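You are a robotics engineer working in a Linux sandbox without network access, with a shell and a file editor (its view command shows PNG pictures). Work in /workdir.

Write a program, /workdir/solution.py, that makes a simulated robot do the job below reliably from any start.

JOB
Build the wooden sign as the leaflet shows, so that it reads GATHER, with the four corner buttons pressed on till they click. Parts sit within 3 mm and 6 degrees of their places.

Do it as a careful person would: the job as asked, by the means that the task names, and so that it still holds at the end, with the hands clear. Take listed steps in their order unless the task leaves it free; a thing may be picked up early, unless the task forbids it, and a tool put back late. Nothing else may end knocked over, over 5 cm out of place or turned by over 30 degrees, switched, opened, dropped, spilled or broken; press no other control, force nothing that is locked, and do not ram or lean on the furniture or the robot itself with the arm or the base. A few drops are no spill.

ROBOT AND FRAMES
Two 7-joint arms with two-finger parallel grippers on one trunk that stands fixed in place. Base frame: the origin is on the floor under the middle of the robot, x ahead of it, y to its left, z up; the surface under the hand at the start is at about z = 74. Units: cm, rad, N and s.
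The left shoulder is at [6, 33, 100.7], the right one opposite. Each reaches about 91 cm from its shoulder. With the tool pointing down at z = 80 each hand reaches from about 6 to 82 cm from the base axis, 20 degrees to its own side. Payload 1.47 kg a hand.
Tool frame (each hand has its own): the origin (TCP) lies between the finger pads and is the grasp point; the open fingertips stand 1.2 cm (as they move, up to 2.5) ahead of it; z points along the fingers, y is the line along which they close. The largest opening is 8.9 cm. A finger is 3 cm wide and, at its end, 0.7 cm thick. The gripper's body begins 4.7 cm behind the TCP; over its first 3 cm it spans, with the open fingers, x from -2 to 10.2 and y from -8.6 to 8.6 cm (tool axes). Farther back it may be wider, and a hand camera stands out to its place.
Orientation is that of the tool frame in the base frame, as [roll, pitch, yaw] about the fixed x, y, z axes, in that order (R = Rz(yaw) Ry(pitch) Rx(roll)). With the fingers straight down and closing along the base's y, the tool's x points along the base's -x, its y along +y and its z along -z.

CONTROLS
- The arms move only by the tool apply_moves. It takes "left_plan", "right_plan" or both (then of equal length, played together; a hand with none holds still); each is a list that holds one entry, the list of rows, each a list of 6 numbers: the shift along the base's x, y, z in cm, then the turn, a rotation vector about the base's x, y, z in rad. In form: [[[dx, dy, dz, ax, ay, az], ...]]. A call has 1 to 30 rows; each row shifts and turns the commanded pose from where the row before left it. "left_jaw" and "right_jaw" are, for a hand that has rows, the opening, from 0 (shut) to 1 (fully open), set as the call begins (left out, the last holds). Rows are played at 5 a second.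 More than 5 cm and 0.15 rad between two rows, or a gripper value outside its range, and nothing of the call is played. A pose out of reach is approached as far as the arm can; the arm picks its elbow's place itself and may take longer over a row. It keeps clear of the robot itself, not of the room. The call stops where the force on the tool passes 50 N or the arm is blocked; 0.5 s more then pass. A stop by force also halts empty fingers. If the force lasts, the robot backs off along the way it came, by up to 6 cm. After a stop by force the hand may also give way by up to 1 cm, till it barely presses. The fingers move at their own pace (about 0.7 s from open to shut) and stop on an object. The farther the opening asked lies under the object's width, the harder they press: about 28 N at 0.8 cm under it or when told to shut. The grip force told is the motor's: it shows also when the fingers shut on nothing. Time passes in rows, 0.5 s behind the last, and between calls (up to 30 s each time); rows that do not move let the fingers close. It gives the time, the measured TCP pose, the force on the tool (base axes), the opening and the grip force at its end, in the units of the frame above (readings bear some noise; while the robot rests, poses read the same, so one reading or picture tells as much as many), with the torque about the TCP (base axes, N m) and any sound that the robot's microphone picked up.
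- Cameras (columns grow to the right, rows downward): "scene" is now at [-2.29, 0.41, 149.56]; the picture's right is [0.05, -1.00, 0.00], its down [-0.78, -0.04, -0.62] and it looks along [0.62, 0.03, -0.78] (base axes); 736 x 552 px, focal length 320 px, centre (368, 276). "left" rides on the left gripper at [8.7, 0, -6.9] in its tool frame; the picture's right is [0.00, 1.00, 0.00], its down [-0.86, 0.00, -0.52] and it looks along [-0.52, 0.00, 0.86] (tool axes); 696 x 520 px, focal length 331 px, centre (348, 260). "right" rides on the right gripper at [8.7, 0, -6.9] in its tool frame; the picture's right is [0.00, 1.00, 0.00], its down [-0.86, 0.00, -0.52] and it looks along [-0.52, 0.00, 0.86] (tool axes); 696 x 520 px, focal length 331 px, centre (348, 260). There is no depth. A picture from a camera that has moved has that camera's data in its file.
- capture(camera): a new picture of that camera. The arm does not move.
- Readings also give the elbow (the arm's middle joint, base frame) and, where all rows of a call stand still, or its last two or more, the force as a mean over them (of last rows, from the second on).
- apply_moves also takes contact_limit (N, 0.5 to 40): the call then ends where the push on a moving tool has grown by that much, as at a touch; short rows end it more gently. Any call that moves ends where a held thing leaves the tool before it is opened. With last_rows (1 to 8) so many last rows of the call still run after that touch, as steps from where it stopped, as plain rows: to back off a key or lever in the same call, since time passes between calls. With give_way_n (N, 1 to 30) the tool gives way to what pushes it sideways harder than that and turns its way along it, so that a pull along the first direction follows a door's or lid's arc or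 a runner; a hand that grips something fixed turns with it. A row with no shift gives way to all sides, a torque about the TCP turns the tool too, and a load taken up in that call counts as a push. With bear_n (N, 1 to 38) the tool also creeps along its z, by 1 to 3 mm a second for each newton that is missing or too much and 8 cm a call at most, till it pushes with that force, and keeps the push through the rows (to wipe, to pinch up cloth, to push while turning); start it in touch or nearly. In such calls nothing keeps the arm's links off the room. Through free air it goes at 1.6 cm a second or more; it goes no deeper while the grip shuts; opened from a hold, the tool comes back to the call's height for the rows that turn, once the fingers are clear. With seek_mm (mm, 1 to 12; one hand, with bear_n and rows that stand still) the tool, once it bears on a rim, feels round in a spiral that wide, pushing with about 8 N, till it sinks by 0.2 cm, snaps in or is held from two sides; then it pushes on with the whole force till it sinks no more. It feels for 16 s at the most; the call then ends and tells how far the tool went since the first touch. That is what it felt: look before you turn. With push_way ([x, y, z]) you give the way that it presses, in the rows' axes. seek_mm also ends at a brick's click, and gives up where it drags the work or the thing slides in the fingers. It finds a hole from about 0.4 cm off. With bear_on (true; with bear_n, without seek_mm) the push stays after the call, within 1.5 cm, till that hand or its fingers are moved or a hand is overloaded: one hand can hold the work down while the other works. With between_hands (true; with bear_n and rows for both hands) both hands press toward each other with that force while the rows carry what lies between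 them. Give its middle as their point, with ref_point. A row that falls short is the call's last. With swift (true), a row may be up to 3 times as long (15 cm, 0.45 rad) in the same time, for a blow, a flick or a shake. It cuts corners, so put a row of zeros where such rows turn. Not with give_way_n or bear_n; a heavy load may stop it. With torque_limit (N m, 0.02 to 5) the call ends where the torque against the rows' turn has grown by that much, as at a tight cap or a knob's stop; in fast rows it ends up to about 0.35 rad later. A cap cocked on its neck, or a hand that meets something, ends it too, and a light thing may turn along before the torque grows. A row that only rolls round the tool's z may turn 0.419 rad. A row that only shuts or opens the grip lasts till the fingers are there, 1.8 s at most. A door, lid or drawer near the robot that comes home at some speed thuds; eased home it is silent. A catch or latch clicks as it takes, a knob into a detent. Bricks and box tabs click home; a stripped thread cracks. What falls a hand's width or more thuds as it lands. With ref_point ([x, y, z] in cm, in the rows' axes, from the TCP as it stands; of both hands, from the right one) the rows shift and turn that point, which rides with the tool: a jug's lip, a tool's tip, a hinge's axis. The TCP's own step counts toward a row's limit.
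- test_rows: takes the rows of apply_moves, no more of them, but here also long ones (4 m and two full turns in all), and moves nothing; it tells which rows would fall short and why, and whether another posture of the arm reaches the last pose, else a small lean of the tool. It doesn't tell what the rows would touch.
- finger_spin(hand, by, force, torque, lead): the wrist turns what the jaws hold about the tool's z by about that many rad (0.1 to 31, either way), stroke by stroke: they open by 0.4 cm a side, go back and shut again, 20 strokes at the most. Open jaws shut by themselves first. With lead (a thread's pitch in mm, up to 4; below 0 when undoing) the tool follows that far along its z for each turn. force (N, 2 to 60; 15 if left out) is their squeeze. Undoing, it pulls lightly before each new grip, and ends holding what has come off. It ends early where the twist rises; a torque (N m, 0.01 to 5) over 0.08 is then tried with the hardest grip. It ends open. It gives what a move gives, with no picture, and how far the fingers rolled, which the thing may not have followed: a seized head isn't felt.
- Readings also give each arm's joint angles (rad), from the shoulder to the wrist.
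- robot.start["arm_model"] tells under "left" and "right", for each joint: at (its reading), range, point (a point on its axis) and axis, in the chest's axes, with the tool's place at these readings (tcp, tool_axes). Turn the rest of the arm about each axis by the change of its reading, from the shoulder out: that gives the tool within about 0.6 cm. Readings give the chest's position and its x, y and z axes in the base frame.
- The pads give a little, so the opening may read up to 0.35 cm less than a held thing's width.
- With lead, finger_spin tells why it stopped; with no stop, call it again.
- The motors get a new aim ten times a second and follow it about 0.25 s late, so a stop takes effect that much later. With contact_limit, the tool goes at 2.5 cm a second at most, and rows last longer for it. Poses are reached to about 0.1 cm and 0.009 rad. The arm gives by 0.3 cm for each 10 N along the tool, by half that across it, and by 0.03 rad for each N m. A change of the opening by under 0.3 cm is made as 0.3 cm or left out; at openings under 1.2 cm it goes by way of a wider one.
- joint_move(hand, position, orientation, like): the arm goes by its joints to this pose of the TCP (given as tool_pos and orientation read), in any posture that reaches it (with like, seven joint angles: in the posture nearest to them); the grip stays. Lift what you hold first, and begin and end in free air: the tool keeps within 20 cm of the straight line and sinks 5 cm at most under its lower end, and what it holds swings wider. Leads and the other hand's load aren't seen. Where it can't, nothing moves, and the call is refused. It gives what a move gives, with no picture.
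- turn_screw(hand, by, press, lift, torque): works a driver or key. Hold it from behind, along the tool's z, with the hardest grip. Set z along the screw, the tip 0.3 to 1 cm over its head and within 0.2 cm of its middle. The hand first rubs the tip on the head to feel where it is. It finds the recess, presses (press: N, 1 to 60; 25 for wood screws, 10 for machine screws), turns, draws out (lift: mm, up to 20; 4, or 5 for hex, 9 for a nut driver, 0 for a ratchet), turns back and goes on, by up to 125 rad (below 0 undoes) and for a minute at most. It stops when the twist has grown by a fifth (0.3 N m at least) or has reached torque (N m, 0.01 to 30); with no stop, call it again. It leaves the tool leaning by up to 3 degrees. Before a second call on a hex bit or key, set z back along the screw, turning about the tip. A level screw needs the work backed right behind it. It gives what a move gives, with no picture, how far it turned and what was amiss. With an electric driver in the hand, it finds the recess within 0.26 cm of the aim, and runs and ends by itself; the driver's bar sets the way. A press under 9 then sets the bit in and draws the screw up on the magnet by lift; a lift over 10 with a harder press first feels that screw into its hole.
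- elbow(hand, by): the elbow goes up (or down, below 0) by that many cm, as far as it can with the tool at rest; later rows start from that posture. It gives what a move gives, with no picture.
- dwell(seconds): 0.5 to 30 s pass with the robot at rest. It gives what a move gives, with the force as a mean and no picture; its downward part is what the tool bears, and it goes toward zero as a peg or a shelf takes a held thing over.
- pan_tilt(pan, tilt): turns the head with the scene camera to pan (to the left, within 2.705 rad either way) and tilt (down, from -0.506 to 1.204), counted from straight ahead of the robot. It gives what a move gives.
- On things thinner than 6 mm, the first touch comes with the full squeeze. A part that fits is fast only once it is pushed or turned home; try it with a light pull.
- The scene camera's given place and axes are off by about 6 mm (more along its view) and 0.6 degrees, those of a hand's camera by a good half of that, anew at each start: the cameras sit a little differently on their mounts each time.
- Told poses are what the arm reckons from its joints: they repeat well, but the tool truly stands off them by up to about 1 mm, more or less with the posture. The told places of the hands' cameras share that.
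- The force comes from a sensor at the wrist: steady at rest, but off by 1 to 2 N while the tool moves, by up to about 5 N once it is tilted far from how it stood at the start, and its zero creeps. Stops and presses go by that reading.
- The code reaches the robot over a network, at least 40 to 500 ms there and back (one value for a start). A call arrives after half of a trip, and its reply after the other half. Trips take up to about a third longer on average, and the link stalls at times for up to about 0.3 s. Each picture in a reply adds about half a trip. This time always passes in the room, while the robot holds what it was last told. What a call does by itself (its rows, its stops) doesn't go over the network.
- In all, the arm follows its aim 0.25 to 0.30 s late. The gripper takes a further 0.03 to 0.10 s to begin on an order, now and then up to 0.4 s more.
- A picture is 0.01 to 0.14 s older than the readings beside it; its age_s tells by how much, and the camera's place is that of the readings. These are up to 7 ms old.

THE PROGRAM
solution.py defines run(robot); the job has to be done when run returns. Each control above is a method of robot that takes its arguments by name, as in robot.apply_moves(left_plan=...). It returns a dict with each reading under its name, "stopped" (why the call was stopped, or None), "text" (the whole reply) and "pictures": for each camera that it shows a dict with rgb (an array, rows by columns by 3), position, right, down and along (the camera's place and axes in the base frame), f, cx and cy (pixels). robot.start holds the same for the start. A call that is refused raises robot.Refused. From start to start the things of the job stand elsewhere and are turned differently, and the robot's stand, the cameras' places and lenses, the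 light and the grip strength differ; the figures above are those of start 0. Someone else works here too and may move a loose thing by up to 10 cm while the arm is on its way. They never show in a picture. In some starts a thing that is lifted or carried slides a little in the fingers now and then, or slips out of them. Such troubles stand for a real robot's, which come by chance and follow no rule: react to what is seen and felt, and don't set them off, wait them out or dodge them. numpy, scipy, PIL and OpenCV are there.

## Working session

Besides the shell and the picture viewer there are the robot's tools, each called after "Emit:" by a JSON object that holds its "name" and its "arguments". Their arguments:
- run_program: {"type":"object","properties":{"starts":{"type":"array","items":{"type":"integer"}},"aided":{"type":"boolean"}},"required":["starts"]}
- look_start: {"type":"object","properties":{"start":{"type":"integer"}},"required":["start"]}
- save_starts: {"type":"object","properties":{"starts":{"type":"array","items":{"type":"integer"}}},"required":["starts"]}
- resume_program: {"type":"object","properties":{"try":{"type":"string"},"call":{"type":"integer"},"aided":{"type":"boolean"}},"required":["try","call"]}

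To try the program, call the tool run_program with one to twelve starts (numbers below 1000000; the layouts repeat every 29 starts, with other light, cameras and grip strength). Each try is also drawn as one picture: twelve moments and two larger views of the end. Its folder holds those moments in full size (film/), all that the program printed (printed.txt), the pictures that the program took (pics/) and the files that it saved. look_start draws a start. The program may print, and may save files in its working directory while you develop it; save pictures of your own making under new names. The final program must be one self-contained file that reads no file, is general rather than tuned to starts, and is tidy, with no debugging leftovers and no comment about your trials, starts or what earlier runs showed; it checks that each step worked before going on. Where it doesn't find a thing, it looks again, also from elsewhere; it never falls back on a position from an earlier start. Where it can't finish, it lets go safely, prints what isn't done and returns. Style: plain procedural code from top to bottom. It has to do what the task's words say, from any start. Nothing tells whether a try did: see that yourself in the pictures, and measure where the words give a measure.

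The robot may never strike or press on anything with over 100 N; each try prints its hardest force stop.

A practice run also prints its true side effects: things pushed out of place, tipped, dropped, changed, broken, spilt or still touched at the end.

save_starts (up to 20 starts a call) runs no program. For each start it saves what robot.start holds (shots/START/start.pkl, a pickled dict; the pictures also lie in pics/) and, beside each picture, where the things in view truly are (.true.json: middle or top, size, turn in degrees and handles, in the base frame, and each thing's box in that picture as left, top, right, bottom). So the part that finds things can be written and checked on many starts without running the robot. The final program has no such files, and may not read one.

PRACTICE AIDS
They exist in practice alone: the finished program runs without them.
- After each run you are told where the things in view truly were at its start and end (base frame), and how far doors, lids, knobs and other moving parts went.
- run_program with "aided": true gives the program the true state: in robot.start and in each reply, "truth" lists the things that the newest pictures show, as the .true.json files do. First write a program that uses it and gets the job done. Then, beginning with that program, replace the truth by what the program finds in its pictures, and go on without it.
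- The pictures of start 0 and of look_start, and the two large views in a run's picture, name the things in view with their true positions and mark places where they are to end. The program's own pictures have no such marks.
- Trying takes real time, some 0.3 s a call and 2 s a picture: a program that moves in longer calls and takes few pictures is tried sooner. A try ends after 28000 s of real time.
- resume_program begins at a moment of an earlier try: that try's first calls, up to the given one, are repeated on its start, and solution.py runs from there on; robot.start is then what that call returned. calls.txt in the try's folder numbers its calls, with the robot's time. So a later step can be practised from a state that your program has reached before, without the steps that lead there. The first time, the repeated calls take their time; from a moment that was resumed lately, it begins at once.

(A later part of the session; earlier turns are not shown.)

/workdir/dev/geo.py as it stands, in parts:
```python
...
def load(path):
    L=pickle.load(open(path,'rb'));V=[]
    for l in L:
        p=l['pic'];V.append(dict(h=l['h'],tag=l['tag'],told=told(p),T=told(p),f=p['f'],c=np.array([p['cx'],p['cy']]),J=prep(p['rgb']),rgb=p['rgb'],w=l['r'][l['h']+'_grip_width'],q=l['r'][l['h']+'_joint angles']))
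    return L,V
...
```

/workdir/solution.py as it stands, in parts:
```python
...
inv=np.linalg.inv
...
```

View /workdir/start0/pics/000_scene.png

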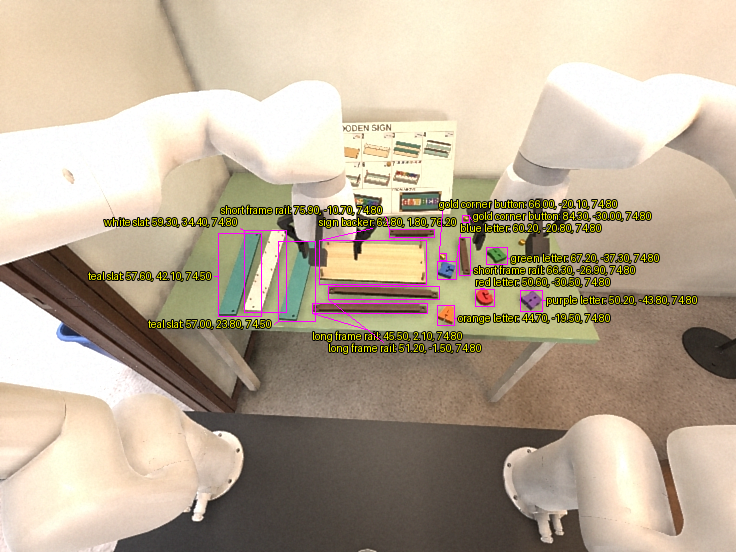

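View /workdir/dev/lay0.png

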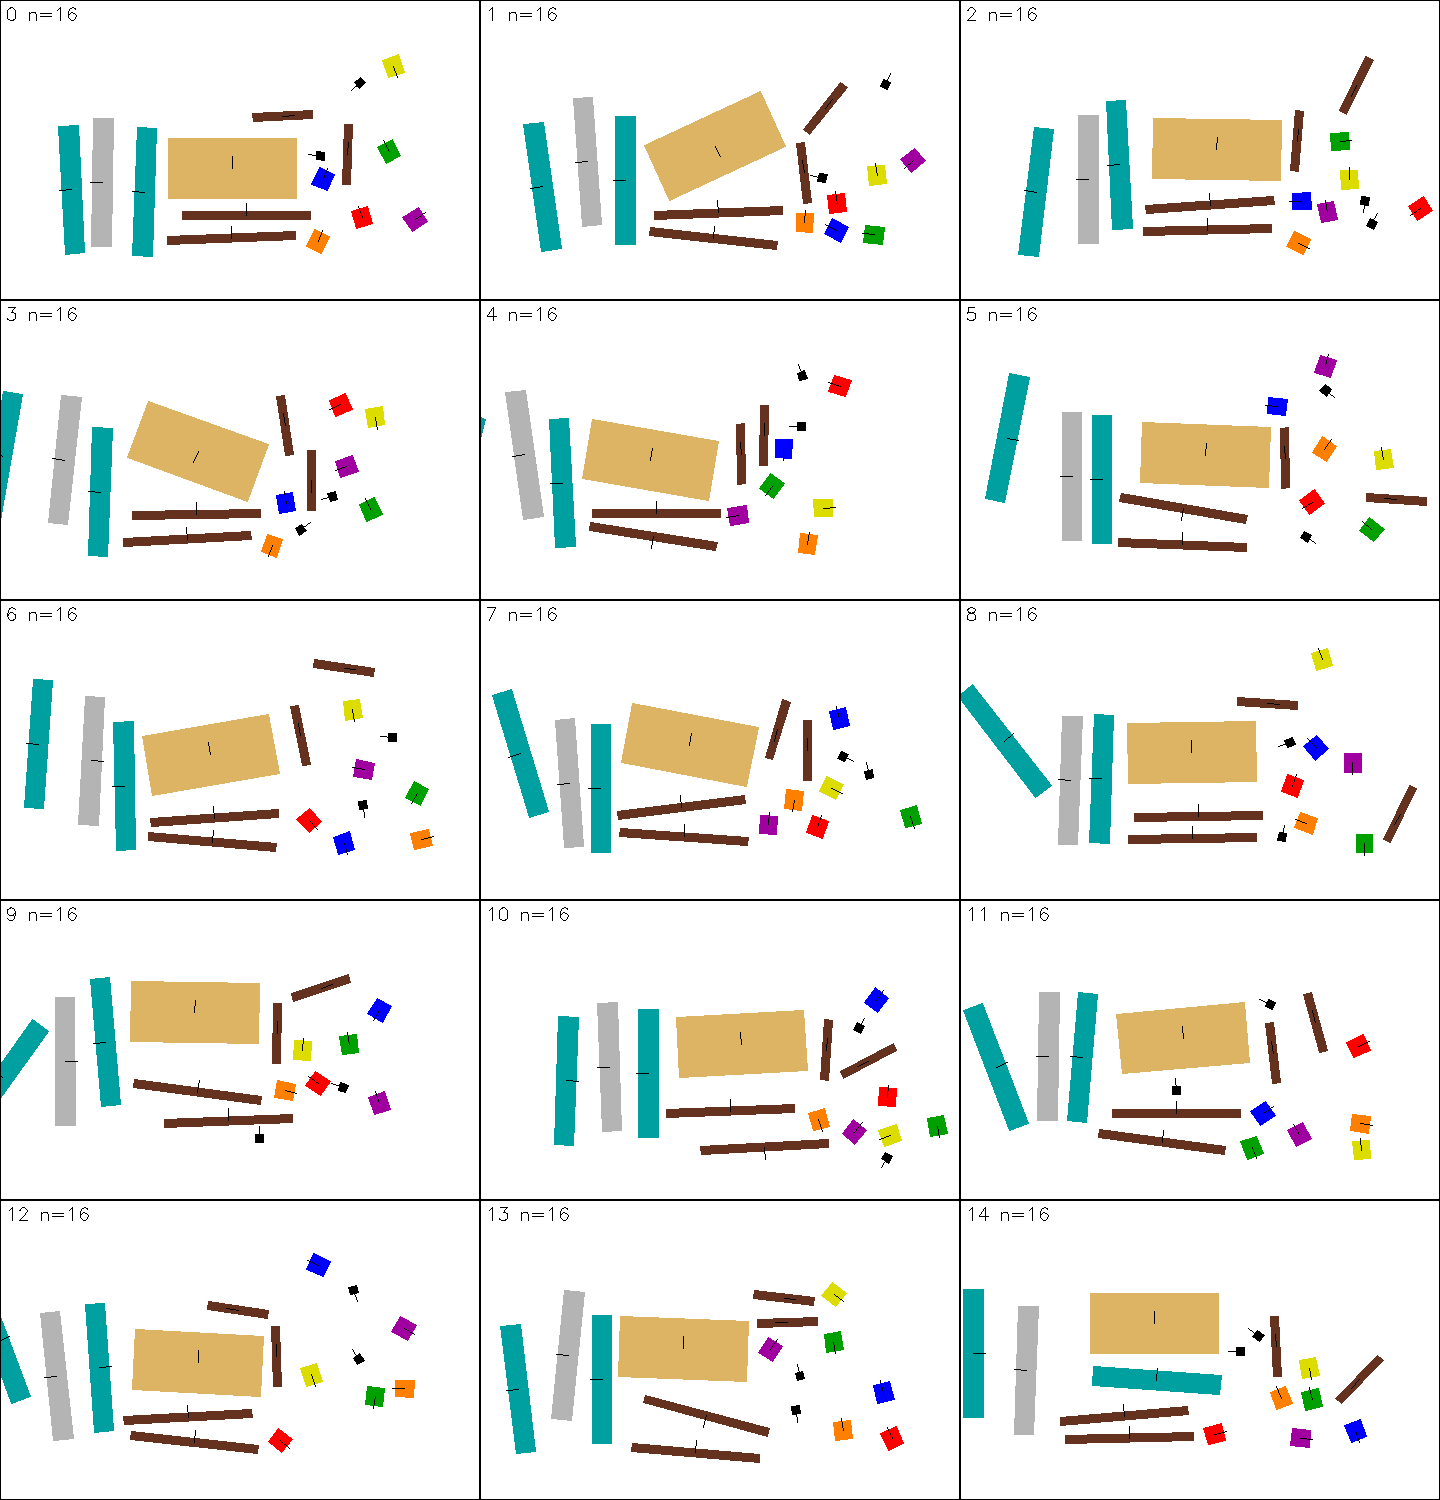

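View /workdir/dev/lay1.png

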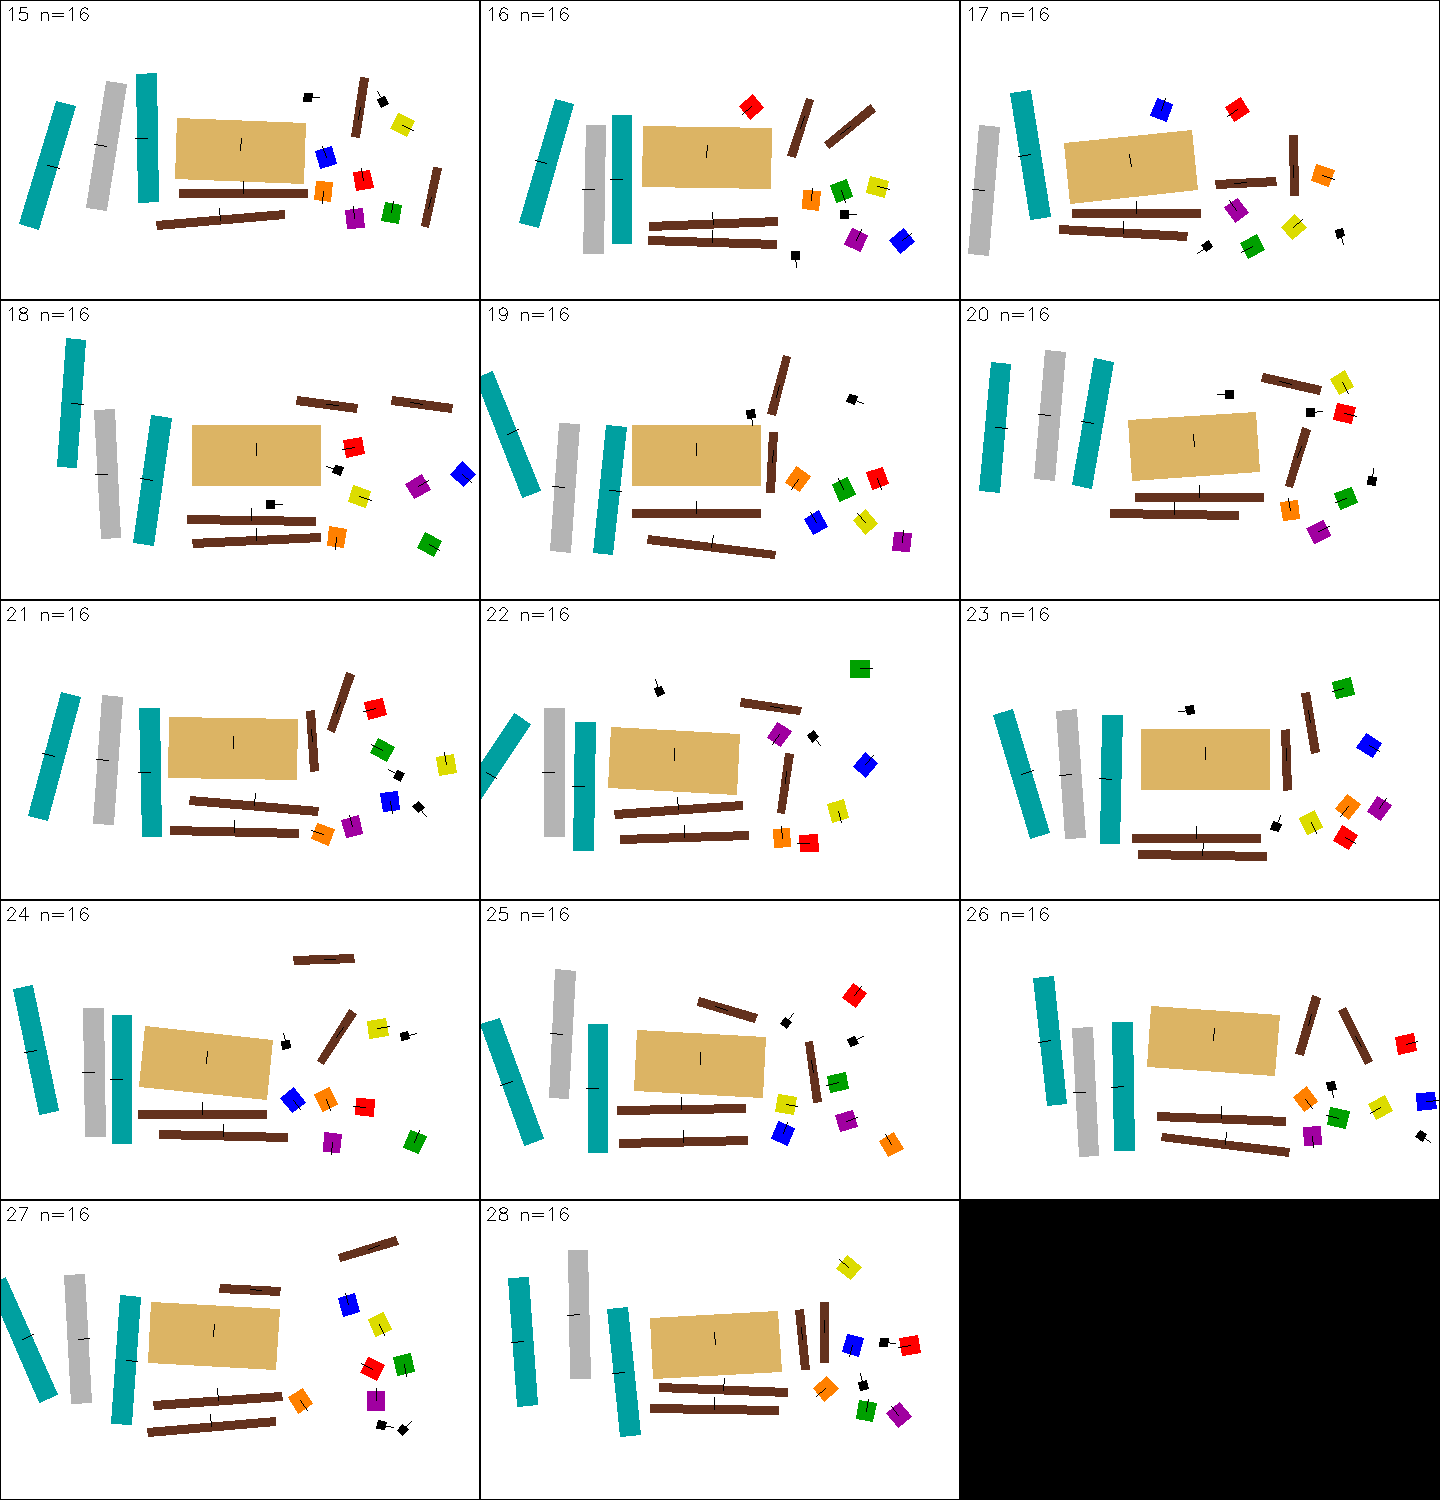

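```bash
cd /workdir; cat > dev/t1.py <<'E'
import pickle,cv2,numpy as np
L=pickle.load(open('runs/009_start2/log.pkl','rb'))
print([(i,l['tag']) for i,l in enumerate(L)])
ims=[L[i]['pic']['rgb'][...,::-1] for i in (0,1,2,3,9,10)]
cv2.imwrite('dev/a.png',np.vstack([np.hstack(ims[i:i+2]) for i in(0,2,4)]))
E
python dev/t1.py; ls runs/009_start2 runs/005_start2; head -20 runs/009_start2/calls.txt
```

```text
[(0, 'pre gold corner button'), (1, 'held gold corner button'), (2, 'under gold corner button'), (3, 'under gold corner button'), (4, 'pre short frame rail'), (5, 'held short frame rail'), (6, 'under short frame rail'), (7, 'under short frame rail'), (8, 'pre yellow letter'), (9, 'held yellow letter'), (10, 'under yellow letter'), (11, 'under yellow letter'), (12, 'pre green letter'), (13, 'held green letter'), (14, 'under green letter'), (15, 'under green letter'), (16, 'pre blue letter'), (17, 'held blue letter'), (18, 'under blue letter'), (19, 'under blue letter'), (20, 'pre purple letter'), (21, 'held purple letter'), (22, 'under purple letter'), (23, 'under purple letter')]
runs/005_start2:
calls.txt
film
film.png
log.pkl
pics
printed.txt
solution.py

runs/009_start2:
calls.txt
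film
film.png
log.pkl
pics
printed.txt
solution.py
1 1.9 s apply_moves
2 5.2 s joint_move
3 10.8 s joint_move
4 12.9 s joint_move
5 14.3 s apply_moves
6 16.4 s apply_moves
7 16.6 s capture
8 18.1 s apply_moves
9 19.8 s apply_moves
10 20.0 s capture
11 22.9 s joint_move
12 24.2 s joint_move
13 24.4 s capture
14 25.7 s joint_move
15 25.9 s capture
16 28.1 s joint_move
17 31.7 s joint_move
18 33.3 s apply_moves
19 34.9 s apply_moves
20 36.0 s apply_moves
```

View /workdir/dev/a.png

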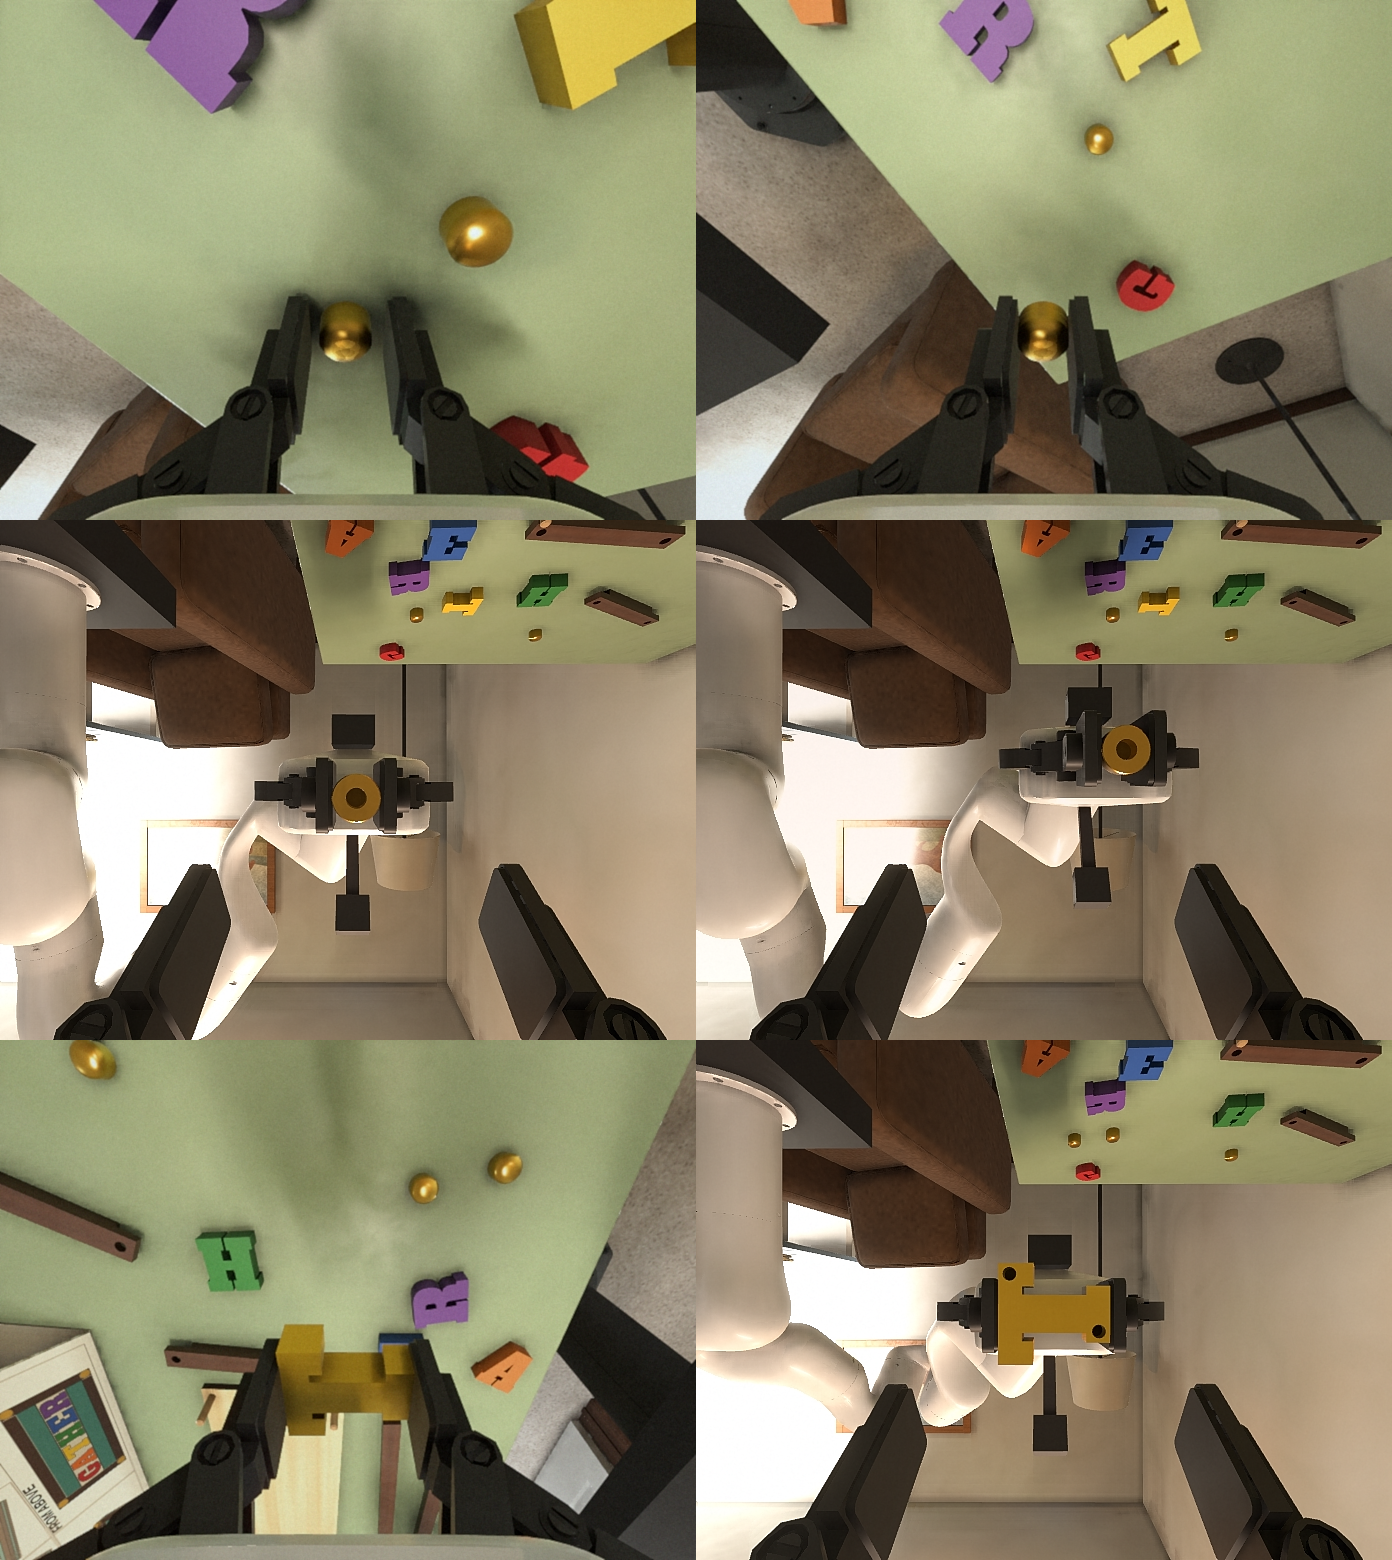

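```bash
cd /workdir; python dev/kin.py | head -60; python - <<'E'
import pickle
st=pickle.load(open('shots/0/start.pkl','rb'))
print(st.keys()); print(st['arm_model']['left']['range'])
X,Z,P,G,D=pickle.load(open('dev/ba1.pkl','rb'));print(X,Z,G)
print(pickle.load(open('dev/letters.pkl','rb'))['G'][1])
E
```

```text
left
[ -4.11  33.01 188.93]
[[-1. -0.  0.]
 [ 0. -1.  0.]
 [ 0.  0.  1.]]
[[  6.    33.   100.7 ]
 [  6.    33.   100.7 ]
 [  6.    33.   130.  ]
 [ 11.25  33.   130.  ]
 [  3.5   33.   164.25]
 [  3.5   33.   164.25]
 [ -4.1   33.01 173.95]]
[[ 0.  0. -1.]
 [ 0.  1.  0.]
 [ 0. -0. -1.]
 [ 0.  1. -0.]
 [-0. -0. -1.]
 [ 0.  1. -0.]
 [-0. -0. -1.]]
right
[ -4.12 -32.98 188.93]
[[-1. -0. -0.]
 [ 0. -1.  0.]
 [-0.  0.  1.]]
[[  5.98 -33.   100.7 ]
 [  5.98 -33.   100.7 ]
 [  5.97 -33.01 130.  ]
 [ 11.23 -33.   130.  ]
 [  3.48 -33.   164.25]
 [  3.48 -33.   164.25]
 [ -4.12 -32.99 173.95]]
[[ 0.  0.  1.]
 [ 0.  1.  0.]
 [ 0. -0.  1.]
 [ 0.  1. -0.]
 [ 0.  0.  1.]
 [ 0.  1. -0.]
 [-0.  0.  1.]]
(array([ 44.97,  35.06, 105.02]), array([[-1.,  0., -0.],
       [ 0.,  1., -0.],
       [ 0., -0., -1.]]))
[50, 0, 76] [ 1.29  0.72 -0.72  1.87  0.65  0.8  -2.92] 0.0 [ 15.42 -12.5  120.11]
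[55, 15, 76] [ 1.13  1.13 -0.66  1.07  0.66  1.14 -2.65] 0.0 [ 20.96  -8.82 109.46]
[70, -5, 76] [ 0.72  1.18 -0.64  0.94  0.64  1.18 -2.98] 0.0 [ 29.68 -16.48 107.85]
[75, -33, 75] [ 2.76 -1.2  -2.38  1.02 -0.77  1.18 -2.83] 0.0 [ 33.95 -40.37 107.72]
[78, -33, 75] [ 2.93 -1.38 -2.4   0.59 -0.75  1.32 -2.95] 0.0 [ 35.56 -35.74 102.58]
[45, -20, 76] [ 2.45 -0.41 -2.19  2.43 -0.65  0.56 -2.35] 0.0 [ 19.87 -38.89 126.36]
[45, -55, 75] [ 1.42 -0.92 -1.91  2.23 -1.17  0.95 -2.88] 0.01 [  7.16 -57.84 117.07]
[42, -33, 75] [ 1.82 -0.46 -1.95  2.58 -0.89  0.56 -2.5 ] 0.01 [ 14.39 -46.04 126.1 ]
dict_keys(['stopped', 'text', 't', 'left_tool_pos', 'left_orientation', 'left_wrist_force', 'left_torque', 'left_grip_width', 'left_finger_force', 'left_joint angles', 'left_elbow', 'right_tool_pos', 'right_orientation', 'right_wrist_force', 'right_torque', 'right_grip_width', 'right_finger_force', 'right_joint angles', 'right_elbow', 'chest position', 'chest axes', 'head pan, tilt', 'pictures', 'arm_model'])
[[-3.05433, 3.05433], [-2.02458, 2.05949], [-3.05433, 3.05433], [-0.05236, 3.15905], [-3.05433, 3.05433], [-1.65806, 3.10669], [-3.05433, 3.05433]]
{'left': array([-0.11088799, -0.59376938,  0.03073976,  0.00451341, -0.00829752,
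        0.00577951]), 'right': array([ 5.95020904e-02, -7.98641954e-03, -8.26414899e-01, -2.40446694e-04,
       -1.61453189e-03,  1.10211637e-03])} [np.float64(74.00481114617335)] {'bt': np.float64(0.8641678582904023), 'bl': np.float64(16.024482520388293), 'bw': np.float64(7.503268521577406), 'px': np.float64(15.016779074707783), 'py': np.float64(6.495380502771739), 'pr': np.float64(0.3845321556672711), 'ph': np.float64(4.370457246510262), 'mr': np.float64(0.29391991386207095), 'mh': np.float64(0.9101641294176211), 'mx': np.float64(15.012222499101675), 'sl': np.float64(15.993791788144556), 'sw': np.float64(2.4718672597799904), 'st': np.float64(0.9916767017010497), 'thx': np.float64(14.99036648572424), 'thy': np.float64(1.4963237995607406), 'thr': np.float64(0.42976488192361895), 'whr': np.float64(0.32657168805367276), 'whx': np.float64(14.987710316144387), 'rl': np.float64(16.02559150764459), 'rw': np.float64(1.003040471618179), 'rh': np.float64(1.5638095312708271), 'lap': np.float64(13.980518333940964), 'laph': np.float64(0.7809857220266302), 'rhr': np.float64(0.42545711266817166), 'rhx': np.float64(15.02009992550326), 'shx': np.float64(6.4918769630004824), 'shr': np.float64(0.4197312257462722), 'srl': np.float64(7.492386214316918), 'wt': np.float64(0.9963028363512665)}
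[[-1.16959996  1.42381983]
 [ 1.35912591 -1.65324675]]
```

```bash
mkdir -p /workdir/src; cd /workdir/src; cat > 1_head.py <<'E'
"""Builds the wooden sign GATHER with two arms and their hand cameras.

The parts are found by colour and then measured by fitting their edges to the
pictures; the same fit calibrates the cameras. The backer is drawn to a place
that both arms reach, and the parts go on in the leaflet's order, one hand
placing while the other watches. Lengths are in cm, angles in rad.
"""
import cv2
import numpy as np
from numpy.linalg import inv, norm
from scipy.spatial.transform import Rotation

HANDS = ('left', 'right')
SIDE = {'left': 1, 'right': -1}
OTHER = {'left': 'right', 'right': 'left'}
UP = np.array([0.0, 0.0, 1.0])

now = {}      # the robot, its last reading, the table, the camera mounts, the maps
parts = []    # the parts of the sign, in the order in which they go on


# ---------------------------------------------------------------- poses (4 x 4 matrices)

def frame(place=(0, 0, 0), turn=(0, 0, 0)):
    T = np.eye(4)
    T[:3, :3] = cv2.Rodrigues(np.array(turn, float))[0]
    T[:3, 3] = place
    return T


def flat(x, y, z=0, angle=0):
    return frame((x, y, z), (0, 0, angle))


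def twist(v):
    return frame(v[:3], v[3:])


def turn_of(T):
    return Rotation.from_matrix(T[:3, :3]).as_rotvec()


def angle_of(T):
    """Which way a frame's x points on the table, however it is tipped about its y."""
    return np.arctan2(-T[0, 1], T[1, 1])


def apply(T, points):
    return np.asarray(points, float) @ T[:3, :3].T + T[:3, 3]


def wrap(angle):
    return (angle + np.pi) % (2 * np.pi) - np.pi


def pointing(place, heading, tilt=0):
    """A tool pose: fingers down, camera toward `heading`, fingers swung that way by `tilt`."""
    return flat(*place, heading) @ frame(turn=(0, -tilt, 0)) @ frame(turn=(np.pi, 0, 0))


MOUNT = frame((8.7, 0, -6.9), (0, -0.5435, 0)) @ flat(0, 0, 0, np.pi / 2)


def node(home, slack, parent=None, **more):
    """A pose that fits may shift from `home` in its parent's frame, by about `slack` on each axis."""
    return dict(home=home, shift=np.zeros(6), slack=slack, parent=parent, **more)


def pose(n):
    local = n['home'] @ twist(n['shift'])
    return local if n['parent'] is None else pose(n['parent']) @ local


def rehang(n, parent, home, slack):
    n.update(parent=parent, home=home, shift=np.zeros(6), slack=slack)


LYING = (3, 3, 0.01, 0.001, 0.001, 0.5)
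SEATED = (0.03, 0.03, 0.02, 0.002, 0.001, 0.004)
GRIPPED = (0.15, 0.1, 0.1, 0.015, 0.03, 0.015)
ANYHOW = (1, 1, 1, 0.2, 0.2, 0.2)
ARM = (0.05, 0.05, 0.04, 0.001, 0.001, 0.001)


E
cat > 2_shapes.py <<'E'
# ---------------------------------------------------------------- the parts
# A part's x runs along it, the fingers close along its y, and z = 0 is its underside.
# An edge sample is: point, direction, the normals of its two faces, and whether it shows
# as a crease too or only as an outline.

POSTS = [(x, y) for x in (-15, 15) for y in (-6.5, 6.5)]
PEGS = [(-12.67, 1.43), (-10.13, -1.64), (-8.53, -1.85), (-6.28, 1.85), (-3.95, 1.85), (-1.59, -1.85),
        (0.66, 1.85), (3.94, -1.85), (5.26, 1.85), (8.55, -1.85), (9.86, 1.85), (13.14, -1.85)]
OUTLINES = {  # x, y in 0.1 mm, with the letter to the left of each loop
    'G': ['184 192 132 214 72 227 13 230 -52 224 -107 206 -153 174 -187 125 -205 64 -210 -2 -206 -62 -189 -123 '
          '-157 -171 -111 -206 -57 -226 8 -230 72 -228 133 -216 182 -195 182 -82 210 -82 210 6 12 6 12 -82 '
          '42 -82 36 -118 1 -131 -29 -117 -37 -83 -35 89 -25 118 6 128 36 116 43 88 41 54 183 54'],
    'A': ['98 230 -98 230 -188 -131 -210 -131 -210 -230 -25 -230 -25 -131 -56 -131 -47 -87 23 -87 31 -131 '
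          '-2 -131 -2 -230 210 -230 210 -131 189 -131', '-12 100 11 -22 -36 -22'],
    'T': ['210 230 -210 230 -210 85 -112 85 -112 130 -80 130 -80 -131 -118 -131 -118 -230 118 -230 118 -131 '
          '80 -131 80 130 112 130 112 85 210 85'],
    'H': ['210 230 10 230 10 131 35 131 35 44 -35 44 -35 131 -10 131 -10 230 -210 230 -210 131 -184 131 '
          '-184 -131 -210 -131 -210 -230 -10 -230 -10 -131 -35 -131 -35 -36 35 -36 35 -131 10 -131 10 -230 '
          '210 -230 210 -131 184 -131 184 131 210 131'],
    'E': ['210 230 -210 230 -210 131 -180 131 -180 -131 -210 -131 -210 -230 210 -230 210 -38 68 -38 68 -131 '
          '-3 -131 -3 -30 51 -30 51 41 -3 41 -3 131 68 131 68 50 210 50'],
    'R': ['71 230 -210 230 -210 131 -184 131 -184 -131 -210 -131 -210 -230 9 -230 9 -131 -27 -131 -27 -39 '
          '1 -39 29 -52 34 -90 34 -230 210 -230 210 -131 184 -131 184 -79 171 -36 131 -14 167 14 185 59 '
          '188 109 176 165 148 201 111 221', '-27 131 7 131 28 119 32 84 26 49 3 37 -27 37']}
TINTS = {  # log(red / green), log(blue / green) and log(brightness), less the table's
    'backer': (0.16, -0.01, 0.33), 'white slat': (0.07, 0.19, 0.43), 'teal slat': (-0.37, 0.18, 0.05),
    'long rail': (0.37, 0.05, -0.37), 'short rail': (0.37, 0.05, -0.37), 'button': (0.3, -0.55, 0.05),
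    'G': (1.22, 0.24, 0.1), 'A': (0.57, -0.39, 0.3), 'T': (0.17, -0.65, 0.3),
    'H': (-0.51, -0.39, -0.22), 'E': (-0.29, 0.73, 0.1), 'R': (0.47, 0.81, 0.0)}


def edge(a, b, one, two, crease=1, step=0.25):
    a, b = np.array(a, float), np.array(b, float)
    count = max(1, round(norm(b - a) / step))
    along = (np.arange(count)[:, None] + 0.5) / count
    return np.c_[a + along * (b - a), np.tile(np.r_[(b - a) / norm(b - a), one, two, crease], (count, 1))]


def ring(x, y, z, radius, slope_one, slope_two, crease=1):
    angles = np.linspace(0, 2 * np.pi, 12 + int(24 * radius), endpoint=False)
    out = np.c_[np.cos(angles), np.sin(angles), 0 * angles]
    faces = [out * np.cos(slope) + UP * np.sin(slope) for slope in (slope_one, slope_two)]
    return np.c_[out * radius + (x, y, z), np.cross(UP, out), faces[0], faces[1], np.full(len(out), crease)]


def pin(x, y, radius, foot, top, chamfer):
    """An upright cylinder."""
    edges = [ring(x, y, foot, radius, -np.pi / 2, 0),
             ring(x, y, top - chamfer, radius, 0, np.pi / 4, 0),
             ring(x, y, top, radius - chamfer, np.pi / 4, np.pi / 2, 0)]
    for angle in np.linspace(0, 2 * np.pi, 32, endpoint=False):
        one, out, two = ((np.cos(angle + d), np.sin(angle + d), 0) for d in (-np.pi / 32, 0, np.pi / 32))
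        at = np.multiply(out, radius) + (x, y, 0)
        edges.append(edge(at + foot * UP, at + (top - chamfer) * UP, one, two, 0, 0.15))
    return np.vstack(edges)


def holes(places, z, radius):
    return np.vstack([ring(x, y, z, radius, np.pi, np.pi / 2) for x, y in places])


def prism(loop, bottom, top):
    edges = []
    for before, a, b in zip(np.roll(loop, 1, 0), loop, np.roll(loop, -1, 0)):
        last, out = (np.r_[d[1], -d[0], 0] / norm(d) for d in (a - before, b - a))
        step = 0.5 if norm(b - a) > 10 else 0.2
        edges += [edge([*a, top], [*b, top], out, UP, 1, step), edge([*a, bottom], [*b, bottom], out, -UP, 1, step)]
        if np.cross(last, out)[2] > 0:
            edges.append(edge([*a, bottom], [*a, top], last, out, 0))
    return np.vstack(edges)


def oblong(half_x, half_y):
    return np.array([(half_x, half_y), (-half_x, half_y), (-half_x, -half_y), (half_x, -half_y)], float)


def box(half_x, half_y, bottom, top, x=0, y=0):
    return (x - half_x, y - half_y, bottom), (x + half_x, y + half_y, top)


def lapped(half, on_top):
    """A rail whose ends keep only their lower half, or only their upper one."""
    whole = prism(oblong(half, 1), *((0, 0.8) if on_top else (0.8, 1.6)))
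    middle = prism(oblong(half - 2, 1), *((0.8, 1.6) if on_top else (0, 0.8)))
    return np.vstack([whole[(abs(whole[:, 2] - 0.8) > 0.01) | (abs(whole[:, 0]) > half - 2)],
                      middle[(abs(middle[:, 2] - 0.8) > 0.01) | (abs(middle[:, 0]) > half - 2.01)],
                      holes([(1 - half, 0), (half - 1, 0)], 0.8 if on_top else 1.6, 0.425)])


def shape(outline, height, edges, boxes):
    return dict(outline=outline, half=outline.max(0), height=height, edges=np.vstack(edges), boxes=np.array(boxes))


def make_shapes():
    slat, rim = oblong(16, 2.475), ring(0, 0, 0, 1, 0, 0)[:, :2]
    shapes = {
        'backer': shape(oblong(16, 7.5), 0.8,
                        [prism(oblong(16, 7.5), 0, 0.8)] + [pin(x, y, 0.39, 0.8, 4.4, 0.1) for x, y in POSTS]
                        + [pin(x, 0, 0.29, 0.8, 1.75, 0.1) for x in (-15, 15)],
                        [box(16, 7.5, 0, 0.8)] + [box(0.3, 0.3, 0, 4.4, x, y) for x, y in POSTS]),
        'white slat': shape(slat, 1,
                            [prism(slat, 0, 1), holes([(-15, 0), (15, 0)], 1, 0.33)]
                            + [pin(x, y, 0.25, 1, 1.72, 0.12) for x, y in PEGS],
                            [box(16, 2.475, 0, 1)] + [box(0.2, 0.2, 0, 1.7, x, y) for x, y in PEGS]),
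        'teal slat': shape(slat, 1, [prism(slat, 0, 1), holes([(-15, -1.5), (15, -1.5)], 1, 0.43)],
                           [box(16, 2.475, 0, 1)]),
        'long rail': shape(oblong(16, 1), 1.6, [lapped(16, True)], [box(16, 1, 0, 0.8), box(14, 1, 0, 1.6)]),
        'short rail': shape(oblong(7.5, 1), 1.6, [lapped(7.5, False)], [box(7.5, 1, 0.8, 1.6), box(5.5, 1, 0, 1.6)]),
        'button': shape(rim, 1.6, [ring(0, 0, 0, 1, -np.pi / 2, 0), pin(0, 0, 1, 0, 1.6, 0)],
                        [box(0.9, 0.4, 0, 1.6), box(0.4, 0.9, 0, 1.6), box(0.7, 0.7, 0, 1.6)])}
    for letter, texts in OUTLINES.items():
        loops = [np.array(text.split(), float).reshape(-1, 2) / 100 for text in texts]
        shapes[letter] = shape(loops[0], 1.6, [prism(loop, 0, 1.6) for loop in loops], [box(2.1, 2.3, 0, 1.6)])
    return shapes


SHAPES = make_shapes()


E
cat > ../dev/survey_test.py <<'E'
def read(reply):
    now['reading'] = reply
    return reply


def tool(hand):
    turn = Rotation.from_euler('xyz', now['reading'][hand + '_orientation']).as_rotvec()
    return frame(now['reading'][hand + '_tool_pos'], turn)


def heading_of(T):
    return np.arctan2(T[0, 1], -T[1, 1])


def bearing(hand, place):
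    return np.arctan2(place[1] - 33 * SIDE[hand], place[0] - 6)


def rows_to(hand, start, goal):
    h0, h1 = heading_of(start), heading_of(goal)
    b0, b1 = bearing(hand, start[:3, 3]), bearing(hand, goal[:3, 3])
    q7 = now['reading'][hand + '_joint angles'][6]
    roll = wrap(h0 - b0)
    if abs(roll) > 2.5:
        roll = -q7 + wrap(roll + q7)
    swing = b1 + wrap(h1 - b1) - b0 - roll
    lean0, lean1 = flat(0, 0, 0, -h0) @ start, flat(0, 0, 0, -h1) @ goal
    lean = turn_of(lean1 @ inv(lean0))
    shift = goal[:3, 3] - start[:3, 3]
    count = int(max(norm(shift) / 4.5, np.hypot(swing, norm(lean)) / 0.135)) + 1
    turns = [flat(0, 0, 0, h0 + swing * s) @ frame(turn=lean * s) @ lean0 for s in np.linspace(0, 1, count + 1)]
    return [np.r_[shift / count, turn_of(b @ inv(a))].tolist() for a, b in zip(turns, turns[1:])]


def go(hand, goal):
    rows = rows_to(hand, tool(hand), goal)
    for i in range(0, len(rows), 30):
        r = read(now['robot'].apply_moves(**{hand + '_plan': [rows[i:i + 30]]}))
    print(hand, goal[:3, 3].round(1), 'h %.2f' % heading_of(goal), 'err', (tool(hand)[:3, 3] - goal[:3, 3]).round(1), turn_of(tool(hand) @ inv(goal)).round(2), r[hand + '_joint angles'], r['stopped'], r['t'])


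def run(robot):
    import pickle
    now['robot'] = robot
    read(robot.start)
    log = []
    for hand in HANDS:
        s = SIDE[hand]
        rest = pointing((42, 36 * s, 102), 0, 0.2)
        go(hand, rest)
        try:
            r = read(robot.joint_move(hand=hand, position=rest[:3, 3].tolist(), orientation=Rotation.from_matrix(rest[:3, :3]).as_euler('xyz').tolist(), like=[0, .3, 0, 1.9, 0, 1, 0]))
            print('jm', r[hand + '_joint angles'], r['t'])
        except robot.Refused as e:
            print(e)
    for hand in HANDS:
        s = SIDE[hand]
        for x, y, z, h, t in ((55, 45, 36, 0, .54), (73, 40, 34, 0, .54), (70, 12, 34, -.3, .54), (52, 14, 30, -.3, .4), (55, 20, 24, 1.3, 0), (60, 12, 22, .9, .6), (58, 4, 24, -2, 0.1), (56, 22, 22, -1.8, .7)):
            T = pointing((0, 0, 0), h * s, t)
            T[:3, 3] = np.array([x, y * s, 74 + z]) - (T @ MOUNT)[:3, 3]
            go(hand, T)
            p = robot.capture(camera=hand)['pictures'][hand]
            log.append(dict(h=hand, tag='', pic=p, r={k: v for k, v in now['reading'].items() if k not in ('pictures', 'text')}))
        go(hand, pointing((42, 36 * s, 102), 0, 0.2))
    pickle.dump(log, open('log.pkl', 'wb'))
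E
cd /workdir; cat src/1_head.py src/2_shapes.py dev/survey_test.py > solution.py; python -c "
import solution as s,numpy as np
print(s.MOUNT.round(4)); print({k:len(v['edges']) for k,v in s.SHAPES.items()})
import pickle
st=pickle.load(open('shots/0/start.pkl','rb'));s.now['reading']=st
for h in s.HANDS:
  T=s.tool(h);print(s.heading_of(T)-s.bearing(h,T[:3,3]),st[h+'_joint angles'][6])
L=pickle.load(open('runs/009_start2/log.pkl','rb'))
for l in L[::4]:
  s.now['reading']=l['r'];T=s.tool('right');print(s.wrap(s.heading_of(T)-s.bearing('right',T[:3,3])),l['r']['right_joint angles'])
L=pickle.load(open('runs/005_start2/log.pkl','rb'))
for l in L[::3]:
  h=l['h'];s.now['reading']=l['r'];T=s.tool(h);print(h,s.wrap(s.heading_of(T)-s.bearing(h,T[:3,3])),l['r'][h+'_joint angles'])
"
```

```text
[[ 0.     -0.8559 -0.5171  8.7   ]
 [ 1.      0.      0.      0.    ]
 [ 0.     -0.5171  0.8559 -6.9   ]
 [ 0.      0.      0.      1.    ]]
{'backer': 4060, 'white slat': 2558, 'teal slat': 416, 'long rail': 404, 'short rail': 268, 'button': 496, 'G': 390, 'A': 290, 'T': 270, 'H': 372, 'E': 348, 'R': 362}
3.780203264355533 -2.452
2.8610996584598323 -2.426
1.2729113079583856 [-0.119, 0.279, -0.105, 2.358, 0.065, 0.504, -1.323]
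-0.223562735593819 [0.15, 0.827, -0.021, 1.419, 0.021, 0.894, 0.209]
-1.456200646364448 [0.562, 0.679, -0.7, 1.915, 0.613, 0.771, 1.054]
0.09915857797491023 [-0.035, 0.808, 0.005, 1.466, 0.0, 0.866, -0.099]
-0.12480881909979402 [0.131, 0.412, 0.023, 2.154, -0.019, 0.578, 0.138]
-1.3857667731661798 [0.592, 0.394, -0.548, 2.269, 0.38, 0.565, 1.112]
right 2.829916912387512 [1.367, -0.614, -0.791, 2.14, -0.426, 1.475, -2.421]
right 1.2894602852525052 [2.545, -0.229, -2.187, 1.885, -0.211, 1.129, -1.136]
right -0.17125740958721947 [2.335, 0.178, -2.152, 2.398, 0.143, 0.459, 0.093]
right 0.4739680480421411 [1.412, -0.609, -2.142, 2.41, -1.244, 0.127, 0.314]
right 0.0831051675334562 [2.185, -0.442, -2.449, 2.318, -1.578, 0.101, 1.176]
right -1.5931936438222762 [2.875, -0.988, -2.412, 1.311, -1.115, 1.382, 2.258]
right -0.025437192466148062 [1.984, -0.279, -2.166, 2.532, -1.967, 0.113, 1.682]
right -0.41751915518171145 [2.402, -0.276, -2.044, 2.508, -1.304, 0.367, 1.508]
right -1.7721338434609972 [2.728, -0.939, -2.311, 1.36, -0.499, 1.065, 1.977]
left -1.288279306590942 [0.492, 0.145, -0.223, 1.897, 0.045, 1.103, -1.319]
left 0.16674601240480857 [0.487, -0.106, -0.312, 2.409, -0.239, 0.445, 0.37]
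left 0.13465964697256405 [-0.541, -0.105, 0.806, 2.913, 0.319, -0.093, -0.047]
left 0.13766743440470108 [-2.529, -0.686, 2.655, 1.815, 0.571, 0.36, -0.223]
left 0.4742380917262108 [-1.473, -0.326, 2.098, 2.578, 0.347, 0.082, 0.353]
```

```bash
cd /workdir; python - <<'E'
s=open('dev/survey_test.py').read()
s=s.replace("q7 = now['reading'][hand + '_joint angles'][6]","q7 = SIDE[hand] * now['reading'][hand + '_joint angles'][6]").replace("roll = -q7 + wrap(roll + q7)","roll = q7 + wrap(roll - q7)")
open('dev/survey_test.py','w').write(s)
E
cat src/1_head.py src/2_shapes.py dev/survey_test.py > solution.py
```

```text
(no output)
```

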